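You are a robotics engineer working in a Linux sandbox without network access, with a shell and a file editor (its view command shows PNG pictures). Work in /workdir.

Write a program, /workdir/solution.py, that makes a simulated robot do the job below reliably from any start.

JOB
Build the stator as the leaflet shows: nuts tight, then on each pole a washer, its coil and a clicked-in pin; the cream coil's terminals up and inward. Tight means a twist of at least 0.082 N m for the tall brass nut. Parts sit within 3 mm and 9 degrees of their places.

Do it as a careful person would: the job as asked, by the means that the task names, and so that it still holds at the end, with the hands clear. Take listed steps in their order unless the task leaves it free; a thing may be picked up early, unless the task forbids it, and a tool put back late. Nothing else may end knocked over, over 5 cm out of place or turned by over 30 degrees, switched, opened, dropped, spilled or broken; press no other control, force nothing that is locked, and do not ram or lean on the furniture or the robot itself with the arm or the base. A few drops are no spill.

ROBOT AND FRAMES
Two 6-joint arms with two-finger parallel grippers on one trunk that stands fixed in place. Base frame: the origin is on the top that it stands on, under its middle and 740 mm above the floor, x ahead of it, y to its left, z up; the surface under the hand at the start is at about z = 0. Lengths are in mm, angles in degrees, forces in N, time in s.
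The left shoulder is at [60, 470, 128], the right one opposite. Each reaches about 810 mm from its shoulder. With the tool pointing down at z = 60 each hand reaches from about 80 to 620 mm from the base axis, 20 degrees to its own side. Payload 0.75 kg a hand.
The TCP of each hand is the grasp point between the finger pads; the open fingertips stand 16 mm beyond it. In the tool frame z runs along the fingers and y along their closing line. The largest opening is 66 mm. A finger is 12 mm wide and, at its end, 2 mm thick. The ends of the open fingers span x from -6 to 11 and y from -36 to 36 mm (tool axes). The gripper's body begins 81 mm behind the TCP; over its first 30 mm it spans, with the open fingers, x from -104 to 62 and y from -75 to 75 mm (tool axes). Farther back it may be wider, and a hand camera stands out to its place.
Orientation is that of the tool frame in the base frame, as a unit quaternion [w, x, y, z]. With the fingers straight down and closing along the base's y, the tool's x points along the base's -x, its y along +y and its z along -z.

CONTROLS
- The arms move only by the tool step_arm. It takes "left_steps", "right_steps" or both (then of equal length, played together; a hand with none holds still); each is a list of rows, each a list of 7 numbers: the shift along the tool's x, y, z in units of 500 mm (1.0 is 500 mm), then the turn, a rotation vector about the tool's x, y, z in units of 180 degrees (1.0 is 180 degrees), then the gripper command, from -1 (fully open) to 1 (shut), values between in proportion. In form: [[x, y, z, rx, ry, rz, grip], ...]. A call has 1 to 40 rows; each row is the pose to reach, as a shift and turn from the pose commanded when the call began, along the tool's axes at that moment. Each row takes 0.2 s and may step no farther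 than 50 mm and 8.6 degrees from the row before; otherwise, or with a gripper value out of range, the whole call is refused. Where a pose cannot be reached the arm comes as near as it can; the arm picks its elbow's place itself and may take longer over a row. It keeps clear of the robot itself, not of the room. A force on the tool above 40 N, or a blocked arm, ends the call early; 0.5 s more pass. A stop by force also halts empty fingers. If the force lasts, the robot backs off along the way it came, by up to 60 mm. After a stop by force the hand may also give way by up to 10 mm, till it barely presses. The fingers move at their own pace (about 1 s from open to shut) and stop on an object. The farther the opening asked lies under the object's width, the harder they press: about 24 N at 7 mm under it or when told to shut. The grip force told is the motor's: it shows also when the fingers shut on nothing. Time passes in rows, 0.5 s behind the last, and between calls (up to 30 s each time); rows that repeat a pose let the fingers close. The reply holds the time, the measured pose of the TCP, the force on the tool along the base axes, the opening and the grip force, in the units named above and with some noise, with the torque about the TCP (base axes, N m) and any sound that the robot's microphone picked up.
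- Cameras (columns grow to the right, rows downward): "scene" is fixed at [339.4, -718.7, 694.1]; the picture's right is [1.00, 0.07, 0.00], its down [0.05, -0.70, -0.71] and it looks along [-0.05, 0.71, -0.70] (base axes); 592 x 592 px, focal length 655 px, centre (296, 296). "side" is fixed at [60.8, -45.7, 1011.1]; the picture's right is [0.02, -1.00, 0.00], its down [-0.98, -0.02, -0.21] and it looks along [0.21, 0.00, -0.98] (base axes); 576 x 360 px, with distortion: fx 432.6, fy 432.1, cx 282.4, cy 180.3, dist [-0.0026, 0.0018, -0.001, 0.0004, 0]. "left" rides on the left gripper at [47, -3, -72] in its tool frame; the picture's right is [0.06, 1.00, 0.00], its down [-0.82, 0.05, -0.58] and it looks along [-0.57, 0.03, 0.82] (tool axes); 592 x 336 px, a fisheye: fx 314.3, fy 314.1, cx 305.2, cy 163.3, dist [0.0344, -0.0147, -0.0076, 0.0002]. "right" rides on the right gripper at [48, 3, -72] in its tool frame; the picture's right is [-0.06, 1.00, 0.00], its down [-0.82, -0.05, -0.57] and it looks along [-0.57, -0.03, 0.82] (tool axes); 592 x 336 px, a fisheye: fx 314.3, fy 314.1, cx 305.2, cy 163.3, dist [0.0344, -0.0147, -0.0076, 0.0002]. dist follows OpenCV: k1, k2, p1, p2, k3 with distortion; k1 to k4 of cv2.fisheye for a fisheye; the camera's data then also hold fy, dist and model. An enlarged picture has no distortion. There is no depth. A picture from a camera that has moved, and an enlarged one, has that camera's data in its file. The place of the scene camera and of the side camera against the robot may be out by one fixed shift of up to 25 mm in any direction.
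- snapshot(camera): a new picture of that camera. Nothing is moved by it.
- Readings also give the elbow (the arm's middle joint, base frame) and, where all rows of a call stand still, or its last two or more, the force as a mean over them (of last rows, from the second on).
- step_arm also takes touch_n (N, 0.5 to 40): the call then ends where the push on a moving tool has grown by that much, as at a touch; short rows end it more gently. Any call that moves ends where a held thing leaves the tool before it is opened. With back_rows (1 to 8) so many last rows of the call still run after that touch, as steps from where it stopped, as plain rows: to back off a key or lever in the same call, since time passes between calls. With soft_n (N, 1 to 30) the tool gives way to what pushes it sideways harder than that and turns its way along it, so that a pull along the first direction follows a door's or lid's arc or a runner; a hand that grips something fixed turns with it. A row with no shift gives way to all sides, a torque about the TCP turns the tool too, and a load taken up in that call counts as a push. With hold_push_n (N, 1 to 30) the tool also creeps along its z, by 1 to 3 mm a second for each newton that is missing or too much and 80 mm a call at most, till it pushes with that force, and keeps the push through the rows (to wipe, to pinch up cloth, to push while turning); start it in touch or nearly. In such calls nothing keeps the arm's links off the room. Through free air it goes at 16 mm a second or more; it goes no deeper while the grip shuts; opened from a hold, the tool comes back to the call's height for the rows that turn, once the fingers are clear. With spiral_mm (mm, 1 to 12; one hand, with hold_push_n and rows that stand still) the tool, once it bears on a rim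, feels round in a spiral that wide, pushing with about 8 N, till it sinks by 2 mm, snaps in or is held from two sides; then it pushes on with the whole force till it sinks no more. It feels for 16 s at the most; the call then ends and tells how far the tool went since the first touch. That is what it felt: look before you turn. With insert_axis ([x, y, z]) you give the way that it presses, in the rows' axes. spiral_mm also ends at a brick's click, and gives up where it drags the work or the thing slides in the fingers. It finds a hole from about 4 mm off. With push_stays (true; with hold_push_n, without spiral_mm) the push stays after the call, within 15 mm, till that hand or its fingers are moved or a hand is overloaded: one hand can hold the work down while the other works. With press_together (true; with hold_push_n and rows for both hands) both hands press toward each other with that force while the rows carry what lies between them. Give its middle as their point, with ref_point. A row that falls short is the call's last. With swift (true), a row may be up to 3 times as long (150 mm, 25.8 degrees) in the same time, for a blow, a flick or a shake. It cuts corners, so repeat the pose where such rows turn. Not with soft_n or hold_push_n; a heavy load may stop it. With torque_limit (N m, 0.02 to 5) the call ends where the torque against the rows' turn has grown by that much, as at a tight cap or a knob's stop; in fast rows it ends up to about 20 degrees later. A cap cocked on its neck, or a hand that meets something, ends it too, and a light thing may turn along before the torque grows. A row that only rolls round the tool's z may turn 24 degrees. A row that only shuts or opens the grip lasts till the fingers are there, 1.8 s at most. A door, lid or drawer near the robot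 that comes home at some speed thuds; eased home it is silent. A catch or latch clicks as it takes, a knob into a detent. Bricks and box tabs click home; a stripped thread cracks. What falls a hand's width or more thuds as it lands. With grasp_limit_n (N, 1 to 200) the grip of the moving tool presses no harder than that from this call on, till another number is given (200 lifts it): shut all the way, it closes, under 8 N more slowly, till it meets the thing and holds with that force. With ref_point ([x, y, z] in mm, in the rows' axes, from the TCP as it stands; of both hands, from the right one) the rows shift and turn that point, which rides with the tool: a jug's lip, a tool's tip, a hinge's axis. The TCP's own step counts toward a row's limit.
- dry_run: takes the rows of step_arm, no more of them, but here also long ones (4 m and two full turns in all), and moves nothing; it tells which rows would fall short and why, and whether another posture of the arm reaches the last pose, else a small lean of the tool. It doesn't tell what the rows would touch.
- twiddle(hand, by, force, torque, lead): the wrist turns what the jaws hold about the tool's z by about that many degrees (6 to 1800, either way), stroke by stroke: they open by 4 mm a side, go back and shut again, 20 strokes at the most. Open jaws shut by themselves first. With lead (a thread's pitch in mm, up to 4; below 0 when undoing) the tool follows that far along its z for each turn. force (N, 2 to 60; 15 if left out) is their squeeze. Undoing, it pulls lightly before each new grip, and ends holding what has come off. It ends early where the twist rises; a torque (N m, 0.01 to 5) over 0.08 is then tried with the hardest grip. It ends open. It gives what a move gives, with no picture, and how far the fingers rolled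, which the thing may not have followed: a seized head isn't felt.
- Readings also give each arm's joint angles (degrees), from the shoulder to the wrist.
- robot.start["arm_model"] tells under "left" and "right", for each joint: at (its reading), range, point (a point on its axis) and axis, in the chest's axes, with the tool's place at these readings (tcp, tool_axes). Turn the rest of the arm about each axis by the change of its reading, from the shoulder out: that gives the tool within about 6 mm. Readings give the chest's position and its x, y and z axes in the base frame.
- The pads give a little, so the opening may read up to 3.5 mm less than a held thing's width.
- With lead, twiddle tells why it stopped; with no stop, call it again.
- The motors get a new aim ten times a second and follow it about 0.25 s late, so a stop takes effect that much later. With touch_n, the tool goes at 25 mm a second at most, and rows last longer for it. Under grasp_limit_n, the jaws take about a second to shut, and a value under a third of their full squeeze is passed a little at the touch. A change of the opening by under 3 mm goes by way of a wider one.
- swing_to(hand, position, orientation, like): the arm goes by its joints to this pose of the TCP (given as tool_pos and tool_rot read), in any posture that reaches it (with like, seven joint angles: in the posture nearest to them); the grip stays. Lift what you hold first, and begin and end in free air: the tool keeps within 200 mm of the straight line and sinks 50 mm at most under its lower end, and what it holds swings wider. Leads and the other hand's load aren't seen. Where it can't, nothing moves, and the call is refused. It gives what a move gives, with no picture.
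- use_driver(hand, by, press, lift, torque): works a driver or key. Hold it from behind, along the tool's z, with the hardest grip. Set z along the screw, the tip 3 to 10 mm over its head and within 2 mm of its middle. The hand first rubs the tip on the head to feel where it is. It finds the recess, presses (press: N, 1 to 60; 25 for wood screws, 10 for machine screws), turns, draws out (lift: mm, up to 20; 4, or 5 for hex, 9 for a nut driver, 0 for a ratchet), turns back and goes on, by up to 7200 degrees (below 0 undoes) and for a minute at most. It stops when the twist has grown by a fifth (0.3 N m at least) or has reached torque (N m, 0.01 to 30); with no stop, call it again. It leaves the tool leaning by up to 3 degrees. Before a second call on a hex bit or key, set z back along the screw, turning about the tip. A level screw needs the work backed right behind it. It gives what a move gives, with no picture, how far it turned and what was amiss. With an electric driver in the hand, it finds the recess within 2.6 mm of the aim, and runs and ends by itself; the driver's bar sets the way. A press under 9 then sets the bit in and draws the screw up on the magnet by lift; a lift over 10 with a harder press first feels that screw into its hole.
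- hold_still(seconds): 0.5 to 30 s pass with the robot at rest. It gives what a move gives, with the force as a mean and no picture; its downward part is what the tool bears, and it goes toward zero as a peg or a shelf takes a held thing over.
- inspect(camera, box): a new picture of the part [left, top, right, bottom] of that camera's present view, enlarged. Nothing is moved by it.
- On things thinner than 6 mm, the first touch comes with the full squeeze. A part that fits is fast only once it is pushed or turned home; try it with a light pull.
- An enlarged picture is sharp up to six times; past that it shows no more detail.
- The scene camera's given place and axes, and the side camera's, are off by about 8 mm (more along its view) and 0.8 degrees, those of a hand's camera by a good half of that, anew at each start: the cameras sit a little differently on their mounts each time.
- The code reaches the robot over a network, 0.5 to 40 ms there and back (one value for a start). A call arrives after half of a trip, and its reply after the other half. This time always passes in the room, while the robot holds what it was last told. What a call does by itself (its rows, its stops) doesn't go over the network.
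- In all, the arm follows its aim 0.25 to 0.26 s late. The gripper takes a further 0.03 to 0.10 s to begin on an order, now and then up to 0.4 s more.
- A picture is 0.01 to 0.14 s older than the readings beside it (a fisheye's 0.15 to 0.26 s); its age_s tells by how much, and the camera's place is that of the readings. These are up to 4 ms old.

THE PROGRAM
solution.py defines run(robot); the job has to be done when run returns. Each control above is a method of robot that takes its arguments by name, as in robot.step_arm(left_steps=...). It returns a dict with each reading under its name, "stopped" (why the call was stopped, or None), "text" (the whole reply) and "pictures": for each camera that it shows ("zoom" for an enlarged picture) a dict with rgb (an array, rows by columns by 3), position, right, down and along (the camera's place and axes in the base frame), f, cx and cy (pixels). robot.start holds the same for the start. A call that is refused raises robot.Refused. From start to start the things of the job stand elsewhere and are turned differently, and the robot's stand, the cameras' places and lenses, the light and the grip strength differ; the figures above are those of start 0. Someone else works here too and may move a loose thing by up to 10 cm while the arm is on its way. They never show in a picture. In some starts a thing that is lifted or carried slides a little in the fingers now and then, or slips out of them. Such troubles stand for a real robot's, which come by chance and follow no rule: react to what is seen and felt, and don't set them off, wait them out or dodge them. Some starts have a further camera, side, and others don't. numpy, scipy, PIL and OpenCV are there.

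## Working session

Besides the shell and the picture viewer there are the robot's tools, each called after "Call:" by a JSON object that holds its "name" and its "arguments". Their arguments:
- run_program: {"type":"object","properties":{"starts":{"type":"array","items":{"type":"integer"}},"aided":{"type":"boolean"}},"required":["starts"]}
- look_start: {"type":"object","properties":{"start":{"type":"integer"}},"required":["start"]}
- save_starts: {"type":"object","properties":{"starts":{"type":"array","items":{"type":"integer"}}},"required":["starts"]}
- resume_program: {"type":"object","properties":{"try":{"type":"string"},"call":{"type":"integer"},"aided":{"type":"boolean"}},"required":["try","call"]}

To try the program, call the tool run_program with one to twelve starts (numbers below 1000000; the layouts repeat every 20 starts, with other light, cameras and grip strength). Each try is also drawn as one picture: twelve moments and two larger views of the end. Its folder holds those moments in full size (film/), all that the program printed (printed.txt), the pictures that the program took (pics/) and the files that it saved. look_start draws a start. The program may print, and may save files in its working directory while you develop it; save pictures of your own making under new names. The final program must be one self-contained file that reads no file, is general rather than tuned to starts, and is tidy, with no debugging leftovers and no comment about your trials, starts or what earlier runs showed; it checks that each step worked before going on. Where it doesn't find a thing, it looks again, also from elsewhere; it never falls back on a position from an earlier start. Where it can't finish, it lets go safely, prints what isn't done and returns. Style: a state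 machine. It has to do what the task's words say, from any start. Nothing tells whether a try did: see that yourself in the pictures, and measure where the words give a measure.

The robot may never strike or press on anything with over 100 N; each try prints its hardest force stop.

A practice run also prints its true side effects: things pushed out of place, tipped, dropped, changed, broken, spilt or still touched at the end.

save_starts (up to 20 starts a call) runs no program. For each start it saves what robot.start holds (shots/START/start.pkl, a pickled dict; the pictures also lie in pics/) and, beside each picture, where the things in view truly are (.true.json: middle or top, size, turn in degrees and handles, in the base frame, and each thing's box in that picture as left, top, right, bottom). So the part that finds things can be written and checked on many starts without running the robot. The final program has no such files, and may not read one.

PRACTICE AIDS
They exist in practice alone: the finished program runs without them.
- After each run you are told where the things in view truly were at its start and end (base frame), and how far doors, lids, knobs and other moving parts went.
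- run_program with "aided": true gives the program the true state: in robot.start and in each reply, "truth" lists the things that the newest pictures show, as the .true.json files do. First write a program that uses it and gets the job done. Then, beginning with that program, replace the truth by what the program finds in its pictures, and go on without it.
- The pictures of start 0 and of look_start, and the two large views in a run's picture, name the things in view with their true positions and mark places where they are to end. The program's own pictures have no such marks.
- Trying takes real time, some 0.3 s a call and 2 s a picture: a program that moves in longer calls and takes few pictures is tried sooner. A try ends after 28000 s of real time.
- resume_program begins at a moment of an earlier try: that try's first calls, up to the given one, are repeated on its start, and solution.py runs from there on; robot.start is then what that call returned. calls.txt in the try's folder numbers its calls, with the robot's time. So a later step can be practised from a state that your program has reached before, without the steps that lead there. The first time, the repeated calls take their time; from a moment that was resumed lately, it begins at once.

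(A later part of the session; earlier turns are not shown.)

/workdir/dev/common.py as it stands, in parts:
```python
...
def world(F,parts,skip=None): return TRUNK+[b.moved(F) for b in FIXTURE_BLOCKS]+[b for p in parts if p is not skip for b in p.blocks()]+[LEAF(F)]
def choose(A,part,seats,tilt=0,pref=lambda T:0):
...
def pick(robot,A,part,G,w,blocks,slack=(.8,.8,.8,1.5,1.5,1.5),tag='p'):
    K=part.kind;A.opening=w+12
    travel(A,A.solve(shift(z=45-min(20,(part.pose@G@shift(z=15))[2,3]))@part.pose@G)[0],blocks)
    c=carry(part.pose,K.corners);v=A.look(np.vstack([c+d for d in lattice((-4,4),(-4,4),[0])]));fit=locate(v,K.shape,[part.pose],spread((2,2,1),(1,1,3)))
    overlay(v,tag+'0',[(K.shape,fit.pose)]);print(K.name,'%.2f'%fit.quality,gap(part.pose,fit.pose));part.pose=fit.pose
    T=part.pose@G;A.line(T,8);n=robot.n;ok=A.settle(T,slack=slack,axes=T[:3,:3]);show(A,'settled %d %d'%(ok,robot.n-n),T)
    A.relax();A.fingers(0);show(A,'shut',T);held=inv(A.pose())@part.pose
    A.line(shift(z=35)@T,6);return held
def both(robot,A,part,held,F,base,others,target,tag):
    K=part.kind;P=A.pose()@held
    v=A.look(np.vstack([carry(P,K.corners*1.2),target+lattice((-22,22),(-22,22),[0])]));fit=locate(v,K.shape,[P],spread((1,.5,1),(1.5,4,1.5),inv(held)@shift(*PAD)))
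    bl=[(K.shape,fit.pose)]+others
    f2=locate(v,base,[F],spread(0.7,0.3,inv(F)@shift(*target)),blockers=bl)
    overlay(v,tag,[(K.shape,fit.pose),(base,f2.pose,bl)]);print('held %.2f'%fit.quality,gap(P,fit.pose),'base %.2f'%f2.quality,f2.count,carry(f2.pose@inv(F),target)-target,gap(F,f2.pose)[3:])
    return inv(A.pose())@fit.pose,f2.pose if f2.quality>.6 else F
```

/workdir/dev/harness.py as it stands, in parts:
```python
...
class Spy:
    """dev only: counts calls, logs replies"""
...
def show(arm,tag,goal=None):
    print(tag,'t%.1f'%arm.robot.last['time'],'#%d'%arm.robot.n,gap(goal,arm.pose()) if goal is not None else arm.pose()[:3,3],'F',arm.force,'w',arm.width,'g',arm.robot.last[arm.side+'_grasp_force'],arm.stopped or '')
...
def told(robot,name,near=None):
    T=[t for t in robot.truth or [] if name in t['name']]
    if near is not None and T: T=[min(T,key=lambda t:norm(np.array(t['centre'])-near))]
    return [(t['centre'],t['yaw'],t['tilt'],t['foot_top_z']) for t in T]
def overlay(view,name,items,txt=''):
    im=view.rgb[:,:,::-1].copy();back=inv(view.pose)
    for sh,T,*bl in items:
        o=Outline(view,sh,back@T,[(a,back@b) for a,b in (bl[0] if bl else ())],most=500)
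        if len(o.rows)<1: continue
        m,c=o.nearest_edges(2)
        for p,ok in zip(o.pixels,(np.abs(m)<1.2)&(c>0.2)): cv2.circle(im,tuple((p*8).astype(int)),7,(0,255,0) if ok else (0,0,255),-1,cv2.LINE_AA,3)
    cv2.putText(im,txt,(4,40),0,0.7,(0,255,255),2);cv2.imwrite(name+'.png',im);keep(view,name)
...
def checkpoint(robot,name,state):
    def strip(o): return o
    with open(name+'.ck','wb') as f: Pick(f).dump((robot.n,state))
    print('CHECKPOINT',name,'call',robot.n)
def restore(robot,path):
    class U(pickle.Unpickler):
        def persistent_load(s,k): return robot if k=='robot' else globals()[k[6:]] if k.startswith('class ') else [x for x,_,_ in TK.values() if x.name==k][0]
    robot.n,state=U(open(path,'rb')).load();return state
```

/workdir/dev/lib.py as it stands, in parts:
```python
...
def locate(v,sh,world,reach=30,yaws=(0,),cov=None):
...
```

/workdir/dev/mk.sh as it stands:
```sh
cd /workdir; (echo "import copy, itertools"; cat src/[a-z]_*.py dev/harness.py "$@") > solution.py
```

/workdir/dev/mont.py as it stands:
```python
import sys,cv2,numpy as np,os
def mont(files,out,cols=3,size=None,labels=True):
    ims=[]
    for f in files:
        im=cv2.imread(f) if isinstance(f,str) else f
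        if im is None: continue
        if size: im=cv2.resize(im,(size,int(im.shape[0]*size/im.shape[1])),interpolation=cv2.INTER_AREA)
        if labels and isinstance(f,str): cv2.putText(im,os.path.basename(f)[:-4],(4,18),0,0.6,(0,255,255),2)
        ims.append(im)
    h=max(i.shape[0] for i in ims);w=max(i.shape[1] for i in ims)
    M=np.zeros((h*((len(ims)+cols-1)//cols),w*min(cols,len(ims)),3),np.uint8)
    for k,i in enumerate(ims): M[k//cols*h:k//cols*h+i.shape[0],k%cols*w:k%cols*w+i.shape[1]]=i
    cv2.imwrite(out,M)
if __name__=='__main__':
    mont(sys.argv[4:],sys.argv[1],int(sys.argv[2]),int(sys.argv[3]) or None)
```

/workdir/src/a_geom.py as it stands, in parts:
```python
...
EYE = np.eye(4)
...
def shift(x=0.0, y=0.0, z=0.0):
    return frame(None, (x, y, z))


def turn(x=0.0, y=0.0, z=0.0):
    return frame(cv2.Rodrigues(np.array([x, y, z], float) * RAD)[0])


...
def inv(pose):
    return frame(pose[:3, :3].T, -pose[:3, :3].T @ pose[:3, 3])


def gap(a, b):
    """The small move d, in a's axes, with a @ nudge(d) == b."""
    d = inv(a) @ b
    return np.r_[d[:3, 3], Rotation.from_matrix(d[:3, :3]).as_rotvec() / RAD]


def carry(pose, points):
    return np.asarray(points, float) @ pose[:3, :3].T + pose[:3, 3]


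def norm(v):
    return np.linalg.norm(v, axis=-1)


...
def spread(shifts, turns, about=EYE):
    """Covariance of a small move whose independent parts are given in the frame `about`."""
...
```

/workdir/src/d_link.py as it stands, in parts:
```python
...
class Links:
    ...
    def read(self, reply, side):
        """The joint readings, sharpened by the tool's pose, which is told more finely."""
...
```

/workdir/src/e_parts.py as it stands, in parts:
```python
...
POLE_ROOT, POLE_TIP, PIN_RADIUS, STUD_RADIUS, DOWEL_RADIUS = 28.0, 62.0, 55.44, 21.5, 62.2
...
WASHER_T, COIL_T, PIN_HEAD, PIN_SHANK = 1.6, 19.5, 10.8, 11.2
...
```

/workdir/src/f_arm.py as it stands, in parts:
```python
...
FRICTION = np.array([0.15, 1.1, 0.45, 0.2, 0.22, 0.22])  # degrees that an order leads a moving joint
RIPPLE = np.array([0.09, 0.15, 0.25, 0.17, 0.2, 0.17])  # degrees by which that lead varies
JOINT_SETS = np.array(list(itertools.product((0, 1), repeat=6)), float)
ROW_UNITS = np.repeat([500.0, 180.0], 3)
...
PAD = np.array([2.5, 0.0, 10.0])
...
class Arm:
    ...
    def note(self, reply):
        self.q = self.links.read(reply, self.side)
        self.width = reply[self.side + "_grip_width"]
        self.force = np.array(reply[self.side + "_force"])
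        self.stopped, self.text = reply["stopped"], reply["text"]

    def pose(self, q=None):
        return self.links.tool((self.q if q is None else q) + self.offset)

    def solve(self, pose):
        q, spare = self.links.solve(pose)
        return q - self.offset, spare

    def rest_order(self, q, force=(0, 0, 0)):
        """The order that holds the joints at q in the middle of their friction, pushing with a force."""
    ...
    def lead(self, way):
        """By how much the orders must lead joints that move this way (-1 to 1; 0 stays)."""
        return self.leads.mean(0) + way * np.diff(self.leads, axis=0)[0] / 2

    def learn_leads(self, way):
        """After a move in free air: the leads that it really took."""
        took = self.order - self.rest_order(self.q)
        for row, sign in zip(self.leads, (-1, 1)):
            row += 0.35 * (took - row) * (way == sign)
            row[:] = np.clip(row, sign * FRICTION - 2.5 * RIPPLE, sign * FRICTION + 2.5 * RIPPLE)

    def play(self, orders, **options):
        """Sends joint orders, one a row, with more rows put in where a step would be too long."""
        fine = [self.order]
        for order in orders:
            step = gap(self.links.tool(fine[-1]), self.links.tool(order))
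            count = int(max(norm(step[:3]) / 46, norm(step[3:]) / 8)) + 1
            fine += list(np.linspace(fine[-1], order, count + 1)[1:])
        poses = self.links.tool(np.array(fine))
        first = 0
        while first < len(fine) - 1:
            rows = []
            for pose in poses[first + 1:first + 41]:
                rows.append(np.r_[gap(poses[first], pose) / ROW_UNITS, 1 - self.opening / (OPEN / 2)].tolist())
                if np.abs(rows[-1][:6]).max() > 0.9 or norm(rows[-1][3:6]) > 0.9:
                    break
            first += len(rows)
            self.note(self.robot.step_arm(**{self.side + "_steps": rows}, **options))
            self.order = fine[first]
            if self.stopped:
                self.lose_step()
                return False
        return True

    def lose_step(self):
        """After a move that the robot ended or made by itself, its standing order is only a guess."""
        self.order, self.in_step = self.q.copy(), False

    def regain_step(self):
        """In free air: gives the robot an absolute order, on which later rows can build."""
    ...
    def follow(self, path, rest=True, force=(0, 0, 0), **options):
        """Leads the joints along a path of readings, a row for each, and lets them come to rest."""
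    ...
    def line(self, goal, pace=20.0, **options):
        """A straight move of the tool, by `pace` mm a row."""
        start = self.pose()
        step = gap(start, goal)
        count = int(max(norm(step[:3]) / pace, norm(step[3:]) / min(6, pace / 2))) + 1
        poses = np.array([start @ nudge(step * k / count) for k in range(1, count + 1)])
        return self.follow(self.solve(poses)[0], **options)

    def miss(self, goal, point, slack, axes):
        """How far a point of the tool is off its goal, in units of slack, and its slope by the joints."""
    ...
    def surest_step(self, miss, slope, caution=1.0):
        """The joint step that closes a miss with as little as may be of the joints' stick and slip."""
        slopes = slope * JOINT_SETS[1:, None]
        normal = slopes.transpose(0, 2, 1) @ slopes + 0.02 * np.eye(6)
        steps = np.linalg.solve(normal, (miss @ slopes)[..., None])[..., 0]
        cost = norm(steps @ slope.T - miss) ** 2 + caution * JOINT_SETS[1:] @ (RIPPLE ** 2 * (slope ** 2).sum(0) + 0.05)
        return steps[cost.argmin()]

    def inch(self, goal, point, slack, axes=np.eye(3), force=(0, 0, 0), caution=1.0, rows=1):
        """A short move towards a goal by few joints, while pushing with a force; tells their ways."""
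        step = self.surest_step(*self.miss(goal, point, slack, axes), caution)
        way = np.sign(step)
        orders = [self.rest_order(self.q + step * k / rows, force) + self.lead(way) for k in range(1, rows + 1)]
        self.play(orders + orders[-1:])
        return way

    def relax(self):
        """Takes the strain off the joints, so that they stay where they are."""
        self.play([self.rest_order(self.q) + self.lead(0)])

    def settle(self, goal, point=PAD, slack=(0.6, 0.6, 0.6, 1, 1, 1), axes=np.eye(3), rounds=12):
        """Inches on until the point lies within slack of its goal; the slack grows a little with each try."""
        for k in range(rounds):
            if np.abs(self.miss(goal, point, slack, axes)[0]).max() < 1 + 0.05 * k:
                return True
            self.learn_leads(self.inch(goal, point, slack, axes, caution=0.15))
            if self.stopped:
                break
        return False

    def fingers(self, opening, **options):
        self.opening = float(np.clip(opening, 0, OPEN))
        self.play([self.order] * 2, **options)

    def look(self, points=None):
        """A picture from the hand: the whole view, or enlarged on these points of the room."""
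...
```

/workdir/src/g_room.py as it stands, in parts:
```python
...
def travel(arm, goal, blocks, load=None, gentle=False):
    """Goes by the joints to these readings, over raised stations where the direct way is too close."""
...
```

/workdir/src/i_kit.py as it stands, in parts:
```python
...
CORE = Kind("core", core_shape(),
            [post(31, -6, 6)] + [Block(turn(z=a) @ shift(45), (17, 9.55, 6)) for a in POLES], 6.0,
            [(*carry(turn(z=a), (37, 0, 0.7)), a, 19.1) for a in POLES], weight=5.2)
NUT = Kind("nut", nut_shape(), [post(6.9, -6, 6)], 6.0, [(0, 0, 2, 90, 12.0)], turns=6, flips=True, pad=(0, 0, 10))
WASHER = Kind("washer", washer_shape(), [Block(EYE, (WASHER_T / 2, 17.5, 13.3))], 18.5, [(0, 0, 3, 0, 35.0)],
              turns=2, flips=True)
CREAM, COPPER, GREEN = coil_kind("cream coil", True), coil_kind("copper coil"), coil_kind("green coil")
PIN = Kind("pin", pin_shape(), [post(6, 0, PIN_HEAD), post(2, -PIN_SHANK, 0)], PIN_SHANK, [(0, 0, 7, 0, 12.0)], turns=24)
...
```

Call:
{"name": "resume_program", "arguments": {"try": "013_start0", "call": 94, "aided": true}}

```text
start 0: the program ran to its end; ended at 277 s after 4 calls; force stops 0; side effects: mg nut1 is still touched; picture: runs/014_start0/film.png
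truly, at the start (base frame, mm): five-pole core middle [424.0, 154.0, 6.0], turned -114.0 degrees; red pole washer middle [288.0, -194.0, 19.0], turned -86.0 degrees; cream source coil middle [180.0, -41.0, 18.0], turned -53.0 degrees; red pole washer middle [290.0, -226.0, 19.0], turned -86.0 degrees; copper lighting coil middle [218.0, 130.0, 15.0], turned 35.0 degrees; red pole washer middle [292.0, -258.0, 19.0], turned -86.0 degrees; green charging coil middle [245.0, 286.0, 15.0], turned 74.0 degrees; red pole washer middle [295.0, -290.0, 19.0], turned -86.0 degrees; green charging coil middle [463.0, 28.0, 15.0], turned 13.0 degrees; red pole washer middle [297.0, -322.0, 19.0], turned -86.0 degrees; copper lighting coil middle [211.0, 29.0, 15.0], turned -79.0 degrees; black pickup middle [78.0, -301.0, 14.0], turned 126.0 degrees; tall brass nut middle [462.0, -31.0, 6.0], turned 74.0 degrees; tall brass nut middle [395.0, -393.0, 6.0], turned 136.0 degrees; yellow locking pin middle [259.0, -71.0, 11.0], turned -61.0 degrees; yellow locking pin middle [272.0, 55.0, 11.0], turned 102.0 degrees
truly, at the end (base frame, mm): five-pole core middle [344.0, -50.0, 48.0], turned -91.0 degrees; red pole washer middle [288.0, -194.0, 19.0], turned -86.0 degrees; cream source coil middle [180.0, -41.0, 18.0], turned -53.0 degrees; red pole washer middle [290.0, -226.0, 19.0], turned -86.0 degrees; copper lighting coil middle [218.0, 130.0, 15.0], turned 35.0 degrees; red pole washer middle [292.0, -258.0, 19.0], turned -86.0 degrees; green charging coil middle [245.0, 286.0, 15.0], turned 74.0 degrees; red pole washer middle [295.0, -290.0, 19.0], turned -86.0 degrees; green charging coil middle [463.0, 28.0, 15.0], turned 13.0 degrees; red pole washer middle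 [297.0, -322.0, 19.0], turned -86.0 degrees; copper lighting coil middle [211.0, 29.0, 15.0], turned -79.0 degrees; black pickup middle [78.0, -301.0, 14.0], turned 126.0 degrees; tall brass nut middle [462.0, -31.0, 6.0], turned 74.0 degrees; tall brass nut middle [355.0, -71.0, 63.0], turned -79.0 degrees; yellow locking pin middle [259.0, -71.0, 11.0], turned -61.0 degrees; yellow locking pin middle [272.0, 55.0, 11.0], turned 102.0 degrees
tw #95 t250 [   0.77    0.56   12.51    1.74    3.63 -148.11] [-2.9 -3.6 -0.8] 19.1 [0.05, -0.07, 0.01]
['fingers rolled: 489.0', 'strokes: 9'] None ['stopped', 'text', 'time', 'chest position', 'chest axes', 'fingers rolled', 'strokes', 'truth', 'pictures']
0.9294117647058824 [  0.43   0.22   3.97  -0.22  -0.42 -27.75] [([355.0, -71.0, 64.0], 50.0, 0, [58.0, 70.0])]
tw #97 t277 [  1.12  -2.08  13.13   2.23   0.43 -60.78] [0.7 2.  1.9] 0.0 [0.09, -0.11, -0.05]
['fingers rolled: 128.0', 'strokes: 2', 'stopped: the grip shut on nothing'] the grip shut on nothing 
0.96875 [ 0.35  0.34  3.56 -0.09  0.11 22.89] [([355.0, -71.0, 63.0], -79.0, 0, [57.0, 69.0])]
CHECKPOINT nut call 98
```

```bash
cd /workdir; python3 dev/mont.py pics/a.png 2 450 runs/014_start0/t{0,1}.png; cat runs/014_start0/calls.txt | tail -6
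```

```text
93 192.0 s step_arm
94 192.1 s inspect
95 250.5 s twiddle
96 250.6 s inspect
97 276.6 s twiddle
98 276.6 s inspect
```

View /workdir/pics/a.png

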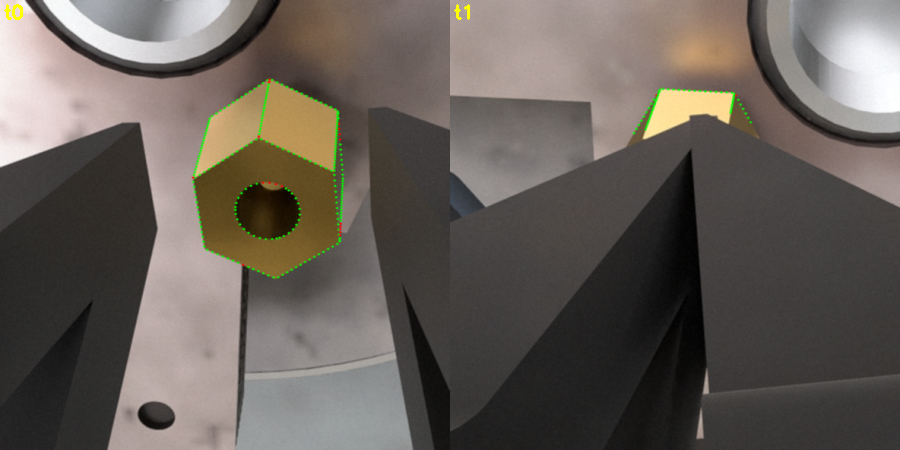

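```bash
cd /workdir; python3 - <<'E'
s=open('src/f_arm.py').read()
s=s.replace('''            count = int(max(norm(step[:3]) / 46, norm(step[3:]) / 8)) + 1
            fine +=''','''            count = int(max(norm(step[:3]) / 46, norm(step[3:]) / 8)) + 1
            if np.array_equal(order[:5], fine[-1][:5]):
                count = int(abs(order[5] - fine[-1][5]) / 23.5) + 1
            fine +=''')
s=s.replace('''        self.force = np.array(reply[self.side + "_force"])
''','''        self.force, self.moment = np.array(reply[self.side + "_force"]), np.array(reply[self.side + "_moment"])
''')
s=s.replace('''    def fingers(''','''    def roll(self, angle, pace=23.0, **options):
        """Turns the tool about its own z by the last joint alone."""
        rolls = np.linspace(0, angle, int(abs(angle) / pace) + 2)[1:] * self.links.sign
        return self.play(self.order + rolls[:, None] * np.eye(6)[5], **options)

    def fingers(''')
open('src/f_arm.py','w').write(s)
E
cat >> dev/common.py <<'E'
def extra(r): return [l for l in r['text'].split('\n') if not l.startswith(('left_','right_','chest','time','truth','right joints','left joints'))]
E
cat > dev/exp_nut2.py <<'E'
def run(robot):
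    robot=Spy(robot)
    arms,cal,parts,F,base,held,seat=restore(robot,'/workdir/runs/013_start0/nut.ck');A=arms[0];S=A.links.sign
    def st(tag): print(tag,'#%d t%.0f'%(robot.n,robot.last['time']),gap(seat,A.pose()@held),'J6 %.1f'%(S*A.q[5]),A.force,A.width,A.moment[2],A.stopped or '')
    def hold(z):
        q=A.solve(shift(z=z)@seat@inv(held))[0];q[5]=A.q[5]
        A.inch(A.pose(q),np.array([0,0,11.6]),(1,1,1,2,2,9))
    total=0;z=5
    for k in range(12):
        a0=S*A.q[5];ok=A.roll(160-S*A.order[5],torque_limit=0.06);total+=S*A.q[5]-a0;st('turned %.0f'%total)
        if not ok: print(extra(robot.last));break
        A.fingers(19);A.roll(-300);hold(5-total/360*.8);A.fingers(0)
    checkpoint(robot,'nut',(arms,cal,parts,F,base,held,seat))
    hold(0)
    for k in range(10):
        A.roll(1.5);A.note(robot.hold_still(seconds=1));st('tight %.1f'%(S*(A.order[5]-A.q[5])));
        if abs(A.moment[2])>0.3: break
    print(extra(robot.last))
    A.fingers(22);P=A.pose()@held;v=A.look(carry(P,NUT.corners*2));fit=locate(v,NUT.shape,[shift(z=z)@seat@turn(z=a) for a in (0,15,30,45) for z in (0,2)],spread((.5,.5,1.5),(1,1,8)))
    overlay(v,'t0',[(NUT.shape,fit.pose)]);print(fit.quality,gap(seat,fit.pose),told(robot,'nut',seat[:3,3]))
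E
sh dev/mk.sh dev/common.py dev/exp_nut2.py
```

```text
(no output)
```

Call:
{"name": "resume_program", "arguments": {"try": "013_start0", "call": 94, "aided": true}}

```text
start 0: the program ran to its end; ended at 297 s after 73 calls; force stops 0; side effects: none; picture: runs/015_start0/film.png
truly, at the start (base frame, mm): five-pole core middle [424.0, 154.0, 6.0], turned -114.0 degrees; red pole washer middle [288.0, -194.0, 19.0], turned -86.0 degrees; cream source coil middle [180.0, -41.0, 18.0], turned -53.0 degrees; red pole washer middle [290.0, -226.0, 19.0], turned -86.0 degrees; copper lighting coil middle [218.0, 130.0, 15.0], turned 35.0 degrees; red pole washer middle [292.0, -258.0, 19.0], turned -86.0 degrees; green charging coil middle [245.0, 286.0, 15.0], turned 74.0 degrees; red pole washer middle [295.0, -290.0, 19.0], turned -86.0 degrees; green charging coil middle [463.0, 28.0, 15.0], turned 13.0 degrees; red pole washer middle [297.0, -322.0, 19.0], turned -86.0 degrees; copper lighting coil middle [211.0, 29.0, 15.0], turned -79.0 degrees; black pickup middle [78.0, -301.0, 14.0], turned 126.0 degrees; tall brass nut middle [462.0, -31.0, 6.0], turned 74.0 degrees; tall brass nut middle [395.0, -393.0, 6.0], turned 136.0 degrees; yellow locking pin middle [259.0, -71.0, 11.0], turned -61.0 degrees; yellow locking pin middle [272.0, 55.0, 11.0], turned 102.0 degrees
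truly, at the end (base frame, mm): five-pole core middle [344.0, -50.0, 48.0], turned -91.0 degrees; red pole washer middle [288.0, -194.0, 19.0], turned -86.0 degrees; cream source coil middle [180.0, -41.0, 18.0], turned -53.0 degrees; red pole washer middle [290.0, -226.0, 19.0], turned -86.0 degrees; copper lighting coil middle [218.0, 130.0, 15.0], turned 35.0 degrees; red pole washer middle [292.0, -258.0, 19.0], turned -86.0 degrees; green charging coil middle [245.0, 286.0, 15.0], turned 74.0 degrees; red pole washer middle [295.0, -290.0, 19.0], turned -86.0 degrees; green charging coil middle [463.0, 28.0, 15.0], turned 13.0 degrees; red pole washer middle [297.0, -322.0, 19.0], turned -86.0 degrees; copper lighting coil middle [211.0, 29.0, 15.0], turned -79.0 degrees; black pickup middle [78.0, -301.0, 14.0], turned 126.0 degrees; tall brass nut middle [462.0, -31.0, 6.0], turned 74.0 degrees; tall brass nut middle [355.0, -71.0, 60.0], turned 177.0 degrees; yellow locking pin middle [259.0, -71.0, 11.0], turned -61.0 degrees; yellow locking pin middle [272.0, 55.0, 11.0], turned 102.0 degrees
turned 158 #95 t194 [   0.23    0.58    4.46    1.33    2.38 -157.72] J6 159.1 [-2.1 -2.3  4.8] 11.2 0.01 
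turned 456 #102 t206 [   0.78   -0.37    5.48    1.22    1.47 -157.76] J6 159.2 [ 0.9  2.4 -5.4] 11.2 0.03 
turned 754 #109 t217 [   0.78   -0.98    3.85    1.41    1.85 -157.62] J6 159.0 [-0.6 -1.7 -0.7] 11.2 0.04 
turned 1053 #116 t228 [   0.51    0.08    2.13    1.3     2.27 -157.78] J6 159.2 [ 1.5  3.  -0.2] 11.2 0.01 
turned 1352 #123 t238 [   0.37    0.1     2.02    1.57    2.18 -157.81] J6 159.1 [-0.1  0.8  0.6] 11.2 0.03 
turned 1650 #130 t250 [   0.57    0.06    2.6     1.19    2.12 -157.74] J6 159.2 [ 1.5  3.1 -0.3] 11.2 0.01 
turned 1950 #137 t261 [   0.54    0.05    2.37    1.42    1.98 -157.86] J6 159.2 [2.2 2.5 0.3] 11.2 0.0 
turned 2163 #144 t272 [  1.43   0.63   0.31   2.08   0.4  -73.13] J6 74.4 [-2.1 -2.1  2.7] 11.5 -0.16 stopped in row 4 (right hand): the torque grew by the amount asked; the commanded pose is now the measured one
['stopped in row 4 (right hand): the torque grew by the amount asked; the commanded pose is now the measured one']
CHECKPOINT nut call 144
tight 1.5 #147 t275 [  1.28   0.68   0.43   1.88   0.62 -72.98] J6 74.4 [-0.9 -1.5 -8.8] 11.2 -0.01 
tight 1.7 #149 t277 [  1.24   0.7    0.61   1.85   0.64 -74.24] J6 75.7 [-0.7  2.2 -7.1] 11.2 -0.01 
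tight 1.7 #151 t280 [  1.16   0.74   0.77   1.86   0.66 -75.79] J6 77.2 [ -3.4  -2.9 -14.3] 11.2 0.05 
tight 1.8 #153 t282 [  1.1    0.64   0.8    1.83   0.67 -77.19] J6 78.6 [ 0.8  2.3 -4.2] 11.2 0.05 
tight 2.0 #155 t284 [  1.16   0.54   1.09   1.89   0.58 -78.54] J6 79.9 [ -2.3  -2.2 -11. ] 11.2 0.1 
tight 2.0 #157 t286 [  1.05   0.55   1.09   1.77   0.64 -80.  ] J6 81.4 [-0.3  1.  -6.9] 11.2 0.09 
tight 2.3 #159 t289 [  1.02   0.55   1.25   1.9    0.62 -81.29] J6 82.6 [ -2.   -0.7 -10.8] 11.5 0.08 
tight 2.0 #161 t291 [  1.01   0.56   1.3    1.83   0.59 -83.08] J6 84.4 [ 0.6  1.1 -5.3] 11.5 0.11 
tight 2.2 #163 t293 [  1.04   0.57   1.38   1.82   0.62 -84.34] J6 85.7 [ 0.5  1.9 -9. ] 11.5 0.15 
tight 2.3 #165 t296 [  1.02   0.56   1.54   1.83   0.63 -85.79] J6 87.1 [ -3.2  -1.7 -15.8] 11.5 0.13 
[]
0.9435853308830242 [  0.2    0.44   0.17   0.16  -0.2  -21.08] [([355.0, -71.0, 60.0], 177.0, 0, [54.0, 66.0])]
```

```bash
cd /workdir; python3 - <<'E'
s=open('src/f_arm.py').read()
a=s.index("    def inch(");b=s.index("    def relax(")
s=s[:a]+'''    def inch(self, goal, point, slack, axes=np.eye(3), force=None, caution=1.0, rows=1):
        """A short move towards a goal by few joints: in free air, or pushing on with a force."""
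        step = self.surest_step(*self.miss(goal, point, slack, axes), caution)
        way, push = np.sign(step), np.zeros(3) if force is None else force
        orders = [self.rest_order(self.q + step * k / rows, push) + self.lead(way) for k in range(1, rows + 1)]
        orders += orders[-1:]
        if force is not None:
            return self.play(orders)
        if self.play(orders + [orders[-1], orders[-1] - 0.7 * way * FRICTION * HEAVY]):
            self.learn_leads(way, orders[-1] - self.rest_order(self.q))
        return not self.stopped

'''+s[b:]
s=s.replace('''    def learn_leads(self, way):
        """After a move in free air: the leads that it really took."""
        took = self.order - self.rest_order(self.q)
''','''    def learn_leads(self, way, took):
''')
s=s.replace('''            self.learn_leads(self.inch(goal, point, slack, axes, caution=0.15))
            if self.stopped:
                break''','''            if not self.inch(goal, point, slack, axes, caution=0.15):
                break''')
s=s.replace("JOINT_SETS =","HEAVY = np.array([0, 1, 1, 0, 0, 0])  # joints that creep on under a lead\nJOINT_SETS =")
open('src/f_arm.py','w').write(s)
E
cat > dev/exp_nut3.py <<'E'
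def run(robot):
    robot=Spy(robot)
    arms,cal,parts,F,base,held,seat=restore(robot,'/workdir/runs/015_start0/nut.ck');A=arms[0];S=A.links.sign
    def st(tag): print(tag,'%.1f'%gap(seat,A.pose()@held)[2],'J6 %.1f'%(S*A.q[5]),A.width,A.moment[2],robot.last['right_grasp_force'],told(robot,'nut',seat[:3,3])[0][1],A.stopped or '',extra(robot.last) or '')
    A.relax();st('relax');print(A.force)
    for k in range(9):
        A.roll(4,2);st('t %.1f'%(S*(A.order[5]-A.q[5])))
    for k in range(9):
        A.roll(-3,2);st('b %.1f'%(S*(A.order[5]-A.q[5])))
    for k in range(6):
        A.roll(8,2);st('t %.1f'%(S*(A.order[5]-A.q[5])))
    print(robot.last['text'])
E
sh dev/mk.sh dev/common.py dev/exp_nut3.py
```

```text
(no output)
```

Call:
{"name": "resume_program", "arguments": {"try": "015_start0", "call": 144, "aided": true}}

```text
start 0: the program ran to its end; ended at 300 s after 25 calls; force stops 0; side effects: mg nut1 is still touched; picture: runs/016_start0/film.png
truly, at the start (base frame, mm): five-pole core middle [424.0, 154.0, 6.0], turned -114.0 degrees; red pole washer middle [288.0, -194.0, 19.0], turned -86.0 degrees; cream source coil middle [180.0, -41.0, 18.0], turned -53.0 degrees; red pole washer middle [290.0, -226.0, 19.0], turned -86.0 degrees; copper lighting coil middle [218.0, 130.0, 15.0], turned 35.0 degrees; red pole washer middle [292.0, -258.0, 19.0], turned -86.0 degrees; green charging coil middle [245.0, 286.0, 15.0], turned 74.0 degrees; red pole washer middle [295.0, -290.0, 19.0], turned -86.0 degrees; green charging coil middle [463.0, 28.0, 15.0], turned 13.0 degrees; red pole washer middle [297.0, -322.0, 19.0], turned -86.0 degrees; copper lighting coil middle [211.0, 29.0, 15.0], turned -79.0 degrees;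 black pickup middle [78.0, -301.0, 14.0], turned 126.0 degrees; tall brass nut middle [462.0, -31.0, 6.0], turned 74.0 degrees; tall brass nut middle [395.0, -393.0, 6.0], turned 136.0 degrees; yellow locking pin middle [259.0, -71.0, 11.0], turned -61.0 degrees; yellow locking pin middle [272.0, 55.0, 11.0], turned 102.0 degrees
truly, at the end (base frame, mm): five-pole core middle [344.0, -50.0, 48.0], turned -91.0 degrees; red pole washer middle [288.0, -194.0, 19.0], turned -86.0 degrees; cream source coil middle [180.0, -41.0, 18.0], turned -53.0 degrees; red pole washer middle [290.0, -226.0, 19.0], turned -86.0 degrees; copper lighting coil middle [218.0, 130.0, 15.0], turned 35.0 degrees; red pole washer middle [292.0, -258.0, 19.0], turned -86.0 degrees; green charging coil middle [245.0, 286.0, 15.0], turned 74.0 degrees; red pole washer middle [295.0, -290.0, 19.0], turned -86.0 degrees; green charging coil middle [463.0, 28.0, 15.0], turned 13.0 degrees; red pole washer middle [297.0, -322.0, 19.0], turned -86.0 degrees; copper lighting coil middle [211.0, 29.0, 15.0], turned -79.0 degrees; black pickup middle [78.0, -301.0, 14.0], turned 126.0 degrees; tall brass nut middle [462.0, -31.0, 6.0], turned 74.0 degrees; tall brass nut middle [355.0, -71.0, 60.0], turned 170.0 degrees; yellow locking pin middle [259.0, -71.0, 11.0], turned -61.0 degrees; yellow locking pin middle [272.0, 55.0, 11.0], turned 102.0 degrees
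relax 0.5 J6 73.5 11.5 -0.1 24.1 -178.0  
[ -0.9  -1.1 -10.9]
t 1.8 0.7 J6 76.6 11.2 0.08 24.2 -178.0  
t 2.2 0.9 J6 80.2 11.2 0.15 23.6 -178.0  
t 2.4 1.1 J6 84.0 11.2 0.16 23.9 -180.0  
t 2.7 1.2 J6 87.7 11.5 0.17 24.0 178.0  
t 2.3 1.4 J6 92.1 11.5 0.19 24.0 177.0  
t 2.7 1.5 J6 95.7 11.9 0.18 23.9 177.0  
t 2.5 1.6 J6 99.9 12.2 0.18 23.7 176.0  
t 2.8 1.5 J6 103.6 12.2 0.18 23.9 176.0  
t 2.3 1.6 J6 108.1 12.2 0.05 23.8 176.0  
b 1.3 1.7 J6 106.1 11.9 -0.02 24.5 176.0  
b 1.2 1.8 J6 103.2 11.5 -0.03 24.4 176.0  
b 1.1 1.9 J6 100.3 11.5 -0.01 24.3 176.0  
b 0.8 2.0 J6 97.6 10.8 -0.07 24.2 176.0  
b 1.1 2.0 J6 94.3 10.8 -0.04 24.1 176.0  
b 0.8 2.0 J6 91.6 10.8 -0.08 24.0 176.0  
b 0.7 2.1 J6 88.7 10.4 -0.1 24.3 176.0  
b 0.4 2.1 J6 86.0 10.8 -0.1 23.7 176.0  
b 0.3 1.9 J6 83.1 10.1 -0.17 24.1 176.0  
t 2.7 2.0 J6 88.7 10.1 0.24 24.2 171.0  
t 2.2 2.2 J6 97.2 9.4 0.06 23.7 170.0  
t 2.1 2.4 J6 105.3 7.6 0.09 23.7 170.0  
t 2.0 2.0 J6 113.4 6.5 0.11 24.1 170.0  
t 2.2 2.5 J6 121.2 5.8 0.13 24.5 170.0  
t 1.7 2.7 J6 129.7 1.4 0.04 23.3 170.0  
time: 300.3
left_tool_pos: [278.8, 472.2, 271.5]
left_tool_rot: [0.003, 0.009, 1.0, 0.002]
left_force: [0.5, 0.2, -1.0]
left_moment: [-0.04, -0.01, 0.01]
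left_grip_width: 29.9
left_grasp_force: 0.0
left_joint angles: [-0.3, -26.1, 0.0, 107.0, -0.2, 98.8, -1.4]
left_elbow: [-18.1, 470.0, 423.9]
right_tool_pos: [353.5, -56.8, 74.2]
right_tool_rot: [0.01, 0.604, 0.797, 0.009]
right_force: [9.6, 17.4, -16.1]
right_moment: [0.11, 0.05, 0.04]
right_grip_width: 1.4
right_grasp_force: 23.3
right_joint angles: [55.1, 32.8, 0.0, 71.5, -1.2, 74.8, 129.7]
right_elbow: [182.0, -296.0, 348.1]
right joints allow a turn about the tool's z of: [40.0, -300.0]
chest position: [-0.0, -0.1, 128.0]
chest axes: [[1.0, 0.0, -0.0002], [0.0, 1.0, 0.0], [0.0002, 0.0, 1.0]]
```

```bash
cd /workdir; sed -i 's/self.order, self.in_step = self.q.copy(), False$/self.order, self.in_step = self.rest_order(self.q), False/' src/f_arm.py; grep -n "in_step" src/f_arm.py; cat > dev/exp_w.py <<'E'
def run(robot):
    robot=Spy(robot)
    arms,cal,parts,F,base,held,seat=restore(robot,'/workdir/runs/015_start0/nut.ck');A=arms[0];S=A.links.sign
    A.lose_step();A.fingers(22)
    def leads(tag):
        o=[]
        for s in (1,-1):
            A.follow([A.q+s*k*np.array([.5,-1,-.5,1,1,1]) for k in (1,2,3)],rest=False);o.append(A.order-A.rest_order(A.q))
        print(tag,(o[0]+o[1])/2,(o[0]-o[1])/2)
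    A.line(shift(z=50)@A.pose(),8);leads('after stop');A.regain_step();leads('after swing')
    nut=[p for p in parts if p.kind is NUT][1];nut.pose=seat;core=[p for p in parts if p.kind is CORE][0];C=inv(F)@core.pose;print(gap(EYE,C))
    others=[(NUT.shape,seat)]
    for n,(ang,tilt,sgn) in enumerate(((-108,0,1),(180,0,1),(-36,0,1))):
        W=[p for p in parts if p.kind is WASHER][n];rel=C@turn(z=ang)@shift(POLE_ROOT+.8);seat=F@rel
        G,w,seat=choose(A,W,[seat],tilt,lambda T:-500*sgn*T[:3,0]@seat[:3,0])
        held=pick(robot,A,W,G,w,world(F,parts,W),tag='p%d'%n)
        travel(A,A.solve(seat@shift(42,0,35)@inv(held))[0],world(F,parts,W),carry(held,WASHER.corners))
        A.line(seat@shift(42)@inv(held),8)
        held,F=both(robot,A,W,held,F,base,others,carry(seat,(25,0,0)),'b%d0'%n);seat=F@rel;P=held[:3,3];ax=seat[:3,:3];print('held',gap(inv(G),held))
        def st(tag): print(tag,'#%d'%robot.n,gap(seat,A.pose()@held),A.force,A.width)
        k=robot.n;print(A.settle(seat@shift(37)@inv(held),P,(1.5,.8,.45,1.5,2,2),ax),robot.n-k);st('settled')
        A.inch(seat@shift(30)@inv(held),P,(1.5,.8,.45,3,3,3),ax,rows=3);st('inch')
        if n==0: both(robot,A,W,held,F,base,others,carry(seat,(25,0,0)),'b%d1'%n)
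        A.line(seat@shift(3)@inv(held),4);st('in')
        A.relax();A.fingers(42);A.line(shift(z=30)@A.pose(),8)
        v=A.look(carry(seat,WASHER.corners*1.3));fit=locate(v,WASHER.shape,[seat@shift(x,0,-1) for x in (2,6)],spread((2,1,.5),(2,6,4)),blockers=[(base,F)])
        overlay(v,'c%d'%n,[(WASHER.shape,fit.pose,[(base,F)])]);print('%.2f'%fit.quality,gap(seat,fit.pose),told(robot,'washer',seat[:3,3]));W.pose=fit.pose
    checkpoint(robot,'w',(arms,cal,parts,F,base,C))
E
sh dev/mk.sh dev/common.py dev/exp_w.py
```

```text
31:        self.order, self.in_step, self.opening = self.q.copy(), False, OPEN
93:        self.order, self.in_step = self.rest_order(self.q), False
95:    def regain_step(self):
102:        self.order, self.in_step = order, True
```

Call:
{"name": "resume_program", "arguments": {"try": "015_start0", "call": 144, "aided": true}}

```text
start 0: the program ran to its end; ended at 369 s after 61 calls; force stops 0; side effects: none; picture: runs/017_start0/film.png
truly, at the start (base frame, mm): five-pole core middle [424.0, 154.0, 6.0], turned -114.0 degrees; red pole washer middle [288.0, -194.0, 19.0], turned -86.0 degrees; cream source coil middle [180.0, -41.0, 18.0], turned -53.0 degrees; red pole washer middle [290.0, -226.0, 19.0], turned -86.0 degrees; copper lighting coil middle [218.0, 130.0, 15.0], turned 35.0 degrees; red pole washer middle [292.0, -258.0, 19.0], turned -86.0 degrees; green charging coil middle [245.0, 286.0, 15.0], turned 74.0 degrees; red pole washer middle [295.0, -290.0, 19.0], turned -86.0 degrees; green charging coil middle [463.0, 28.0, 15.0], turned 13.0 degrees; red pole washer middle [297.0, -322.0, 19.0], turned -86.0 degrees; copper lighting coil middle [211.0, 29.0, 15.0], turned -79.0 degrees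; black pickup middle [78.0, -301.0, 14.0], turned 126.0 degrees; tall brass nut middle [462.0, -31.0, 6.0], turned 74.0 degrees; tall brass nut middle [395.0, -393.0, 6.0], turned 136.0 degrees; yellow locking pin middle [259.0, -71.0, 11.0], turned -61.0 degrees; yellow locking pin middle [272.0, 55.0, 11.0], turned 102.0 degrees
truly, at the end (base frame, mm): five-pole core middle [344.0, -50.0, 48.0], turned -91.0 degrees; red pole washer middle [336.0, -86.0, 47.0], turned -113.0 degrees; cream source coil middle [180.0, -41.0, 18.0], turned -53.0 degrees; red pole washer middle [311.0, -50.0, 47.0], turned 180.0 degrees; copper lighting coil middle [218.0, 130.0, 15.0], turned 35.0 degrees; red pole washer middle [377.0, -72.0, 47.0], turned -37.0 degrees; green charging coil middle [245.0, 286.0, 15.0], turned 74.0 degrees; red pole washer middle [297.0, -290.0, 19.0], turned -88.0 degrees; green charging coil middle [463.0, 28.0, 15.0], turned 13.0 degrees; red pole washer middle [298.0, -322.0, 19.0], turned -88.0 degrees; copper lighting coil middle [211.0, 29.0, 15.0], turned -79.0 degrees; black pickup middle [78.0, -301.0, 14.0], turned 126.0 degrees; tall brass nut middle [462.0, -31.0, 6.0], turned 74.0 degrees; tall brass nut middle [355.0, -71.0, 60.0], turned -178.0 degrees; yellow locking pin middle [259.0, -71.0, 11.0], turned -61.0 degrees; yellow locking pin middle [272.0, 55.0, 11.0], turned 102.0 degrees
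after stop [ 0.13 -0.36  0.22 -0.12 -0.23  1.4 ] [ 0.1  -1.05 -0.46  0.16  0.08  0.3 ]
after swing [ 0.01  0.34 -0.15  0.02  0.01  0.16] [ 0.   -0.99 -0.47  0.24  0.22  0.1 ]
[-0.42 -0.28 48.75  0.24  0.55 -0.52]
washer 0.63 [-0.85 -1.65 -0.82  0.53  0.88 -0.23]
settled 1 0 t289.9 #154 [-0.2   0.06  0.14 -0.04  0.02  0.25] F [ 0.1 -0.3 -0.2] w 47.5 g 0.0 
shut t291.9 #156 [-0.4  -0.05  0.01 -0.02 -0.03  0.26] F [0.6 0.6 0.4] w 33.8 g 23.8 
held 0.74 [ 0.34  0.29  1.26 -0.46 -0.75  0.11] base 0.90 300 [-0.31  0.58 -0.3 ] [-0.04 -0.21  0.1 ]
held [ 0.74  0.25  1.28 -0.44 -0.78  0.37]
True 1
settled #161 [36.96 -0.15  0.07 -0.4   0.43 -0.16] [-1.  -1.2  0.4] 33.8
inch #162 [32.5  -0.08  0.05 -0.56  1.72 -0.11] [-1.5 -2.9 -3.5] 33.8
held 0.73 [-0.66 -0.   -1.28 -0.11 -0.53  0.07] base 0.87 344 [ 0.1  -0.31 -0.11] [ 0.   -0.04 -0.15]
in #164 [ 7.34  0.15  0.01 -0.22 -1.06  0.13] [ -7.9 -14.    0.9] 33.8
0.78 [ 7.19  0.03 -2.    0.12  0.2   0.2 ] [([336.0, -85.0, 47.0], -108.0, 0, [34.0, 61.0])]
washer 0.64 [-0.67 -1.31 -0.68  1.02  0.74 -0.38]
settled 1 0 t314.2 #171 [-0.38  0.37  0.74  0.05 -0.14 -0.09] F [-1.9 -1.2 -0.2] w 47.2 g 0.2 
shut t316.1 #173 [-0.68  0.56  0.63  0.06 -0.17 -0.12] F [-0.2  1.  -0.2] w 33.8 g 24.1 
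held 0.89 [-0.23 -0.27  0.1  -0.81 -0.96 -1.04] base 0.67 306 [ 0.46 -0.18 -0.53] [-0.11 -0.09 -0.16]
held [ 0.49  0.28  0.74 -0.87 -1.13 -1.15]
True 5
settled #182 [37.51  0.48  0.38 -0.66  0.43  0.12] [-1.2 -1.4 -0.4] 33.8
inch #183 [33.2  -0.81  0.65 -1.44  0.68 -0.26] [-2.4 -0.1 -0.7] 33.8
in #184 [ 7.54  0.06 -0.51  0.12 -0.61  0.11] [-5.7 -4.  -2.5] 33.8
0.69 [ 7.72  0.11 -1.61  0.22  0.38 -0.  ] [([311.0, -50.0, 47.0], 180.0, 0, [34.0, 61.0])]
washer 0.65 [ 0.45  1.49 -0.52  0.12  0.67 -2.14]
settled 1 1 t349.7 #192 [-0.57 -0.54 -0.36 -0.02 -0.2   0.03] F [ 1.6  0.3 -1.2] w 47.2 g 0.2 
shut t352.1 #194 [-0.93 -1.44 -0.65  0.24 -0.29  0.02] F [-0.4  0.  -0.2] w 33.8 g 23.9 
held 0.82 [-0.9   1.73  0.45  0.08 -0.83  0.12] base 0.72 326 [-0.84 -0.12 -0.48] [0.15 0.22 0.06]
held [ 0.09  0.24 -0.19 -0.16 -1.12  0.14]
True 1
settled #199 [36.78  0.54 -0.05 -0.23  0.24  0.28] [ 0.4 -0.1 -1. ] 33.8
inch #200 [29.7   0.22 -0.78 -0.42  0.24  0.46] [ 3.1  2.9 -0.3] 33.8
in #201 [ 7.42  0.46 -0.67  0.1  -0.29 -0.2 ] [ 1.7 -0.8 -2. ] 33.8
0.76 [ 7.75  0.7  -1.07  0.09 -0.1  -0.25] [([377.0, -72.0, 47.0], -37.0, 0, [34.0, 61.0])]
CHECKPOINT w call 205
```

```bash
cd /workdir; python3 dev/mont.py pics/a.png 3 520 runs/017_start0/{p00,b00,b01,c0,b10,c2}.png
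```

```text
(no output)
```

View /workdir/pics/a.png

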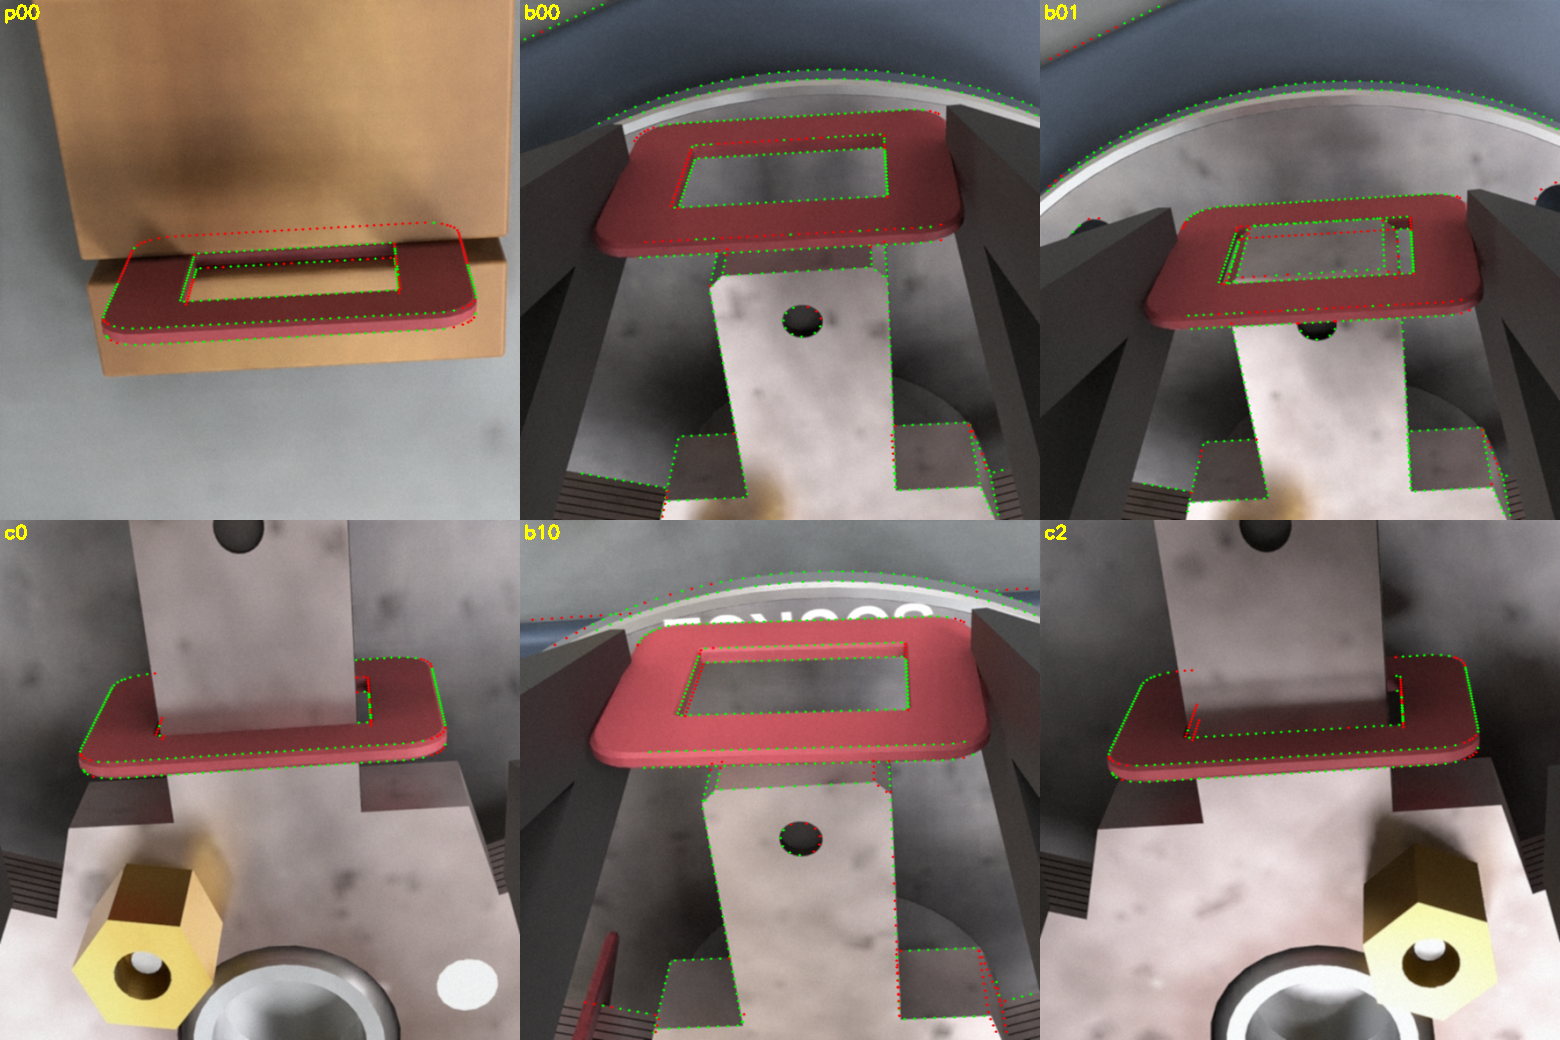

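```bash
cd /workdir; cat > dev/exp_c.py <<'E'
def run(robot):
    robot=Spy(robot)
    arms,cal,parts,F,base,C=restore(robot,'/workdir/runs/017_start0/w.ck');A=arms[0]
    others=[(p.kind.shape,p.pose) for p in parts if p.pose[2,3]>40 and p.kind is not CORE]
    W=[p for p in parts if p.kind is WASHER][1];seat=F@C@turn(z=180)@shift(POLE_ROOT+.8)
    G=shift(5,0,2)@turn(z=180)@turn(y=180)@shift(*-PAD);A.opening=42
    T=seat@shift(7.7)@G;travel(A,A.solve(shift(z=30)@T)[0],world(F,parts,W));A.line(T,6);A.settle(T);A.fingers(0);show(A,'regrip',T)
    A.line(seat@G,2.5);show(A,'home',seat@G);A.relax();A.fingers(42);A.line(shift(z=30)@A.pose(),8)
    v=A.look(carry(seat,WASHER.corners*1.3));fit=locate(v,WASHER.shape,[seat@shift(x,0,-1) for x in (2,6)],spread((2,1,.5),(2,6,4)),blockers=[(base,F)])
    overlay(v,'cw',[(WASHER.shape,fit.pose,[(base,F)])]);print('%.2f'%fit.quality,gap(seat,fit.pose),told(robot,'washer',seat[:3,3]));W.pose=fit.pose
    for n,(K,i,ang) in enumerate(((CREAM,0,180),(COPPER,1,-108))):
        W=[p for p in parts if p.kind is K][i];rel=C@turn(z=ang)@shift(POLE_ROOT+WASHER_T+COIL_T/2);seat=F@rel
        G,w,seat=choose(A,W,[seat],0,lambda T:-500*T[:3,0]@seat[:3,0])
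        held=pick(robot,A,W,G,w,world(F,parts,W),tag='p%d'%n)
        travel(A,A.solve(seat@shift(41,0,35)@inv(held))[0],world(F,parts,W),carry(held,K.corners))
        A.line(seat@shift(41)@inv(held),8)
        held,F=both(robot,A,W,held,F,base,others,carry(seat,(15,0,0)),'b%d0'%n);seat=F@rel;P=carry(held,(-9,0,0));ax=seat[:3,:3];print('held',gap(inv(G),held))
        def st(tag): print(tag,'#%d'%robot.n,gap(seat,A.pose()@held),A.force,A.width)
        k=robot.n;print(A.settle(seat@shift(35.5)@inv(held),P,(1.5,.8,.45,1.5,2,2),ax),robot.n-k);st('settled')
        A.inch(seat@shift(27)@inv(held),P,(1.5,.8,.45,3,3,3),ax,rows=3);st('inch')
        A.line(seat@shift(-3)@inv(held),4);st('in')
        A.relax();A.fingers(44);A.line(shift(z=30)@A.pose(),8)
        v=A.look(carry(seat,K.corners*1.3));fit=locate(v,K.shape,[seat@shift(x,0,-1) for x in (0,3)],spread((2,1,.5),(2,3,3)),blockers=[(base,F)])
        overlay(v,'c%d'%n,[(K.shape,fit.pose,[(base,F)])]);print('%.2f'%fit.quality,gap(seat,fit.pose),told(robot,K.name.split()[0],seat[:3,3]));W.pose=fit.pose;others.append((K.shape,W.pose))
    W=[p for p in parts if p.kind is PIN][0];rel=C@turn(z=180)@shift(PIN_RADIUS,0,6);seat=F@rel
    G,w,seat=choose(A,W,[seat],0,lambda T:-500*T[:3,0]@seat[:3,0])
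    held=pick(robot,A,W,G,w,world(F,parts,W),tag='p2')
    travel(A,A.solve(seat@shift(0,0,35)@inv(held))[0],world(F,parts,W),carry(held,PIN.corners));A.line(seat@shift(0,0,18)@inv(held),8)
    held,F=both(robot,A,W,held,F,base,others,seat[:3,3],'b2');print('held',gap(inv(G),held))
    checkpoint(robot,'pin',(arms,cal,parts,F,base,C,held,rel,others))
E
sh dev/mk.sh dev/common.py dev/exp_c.py
```

```text
(no output)
```

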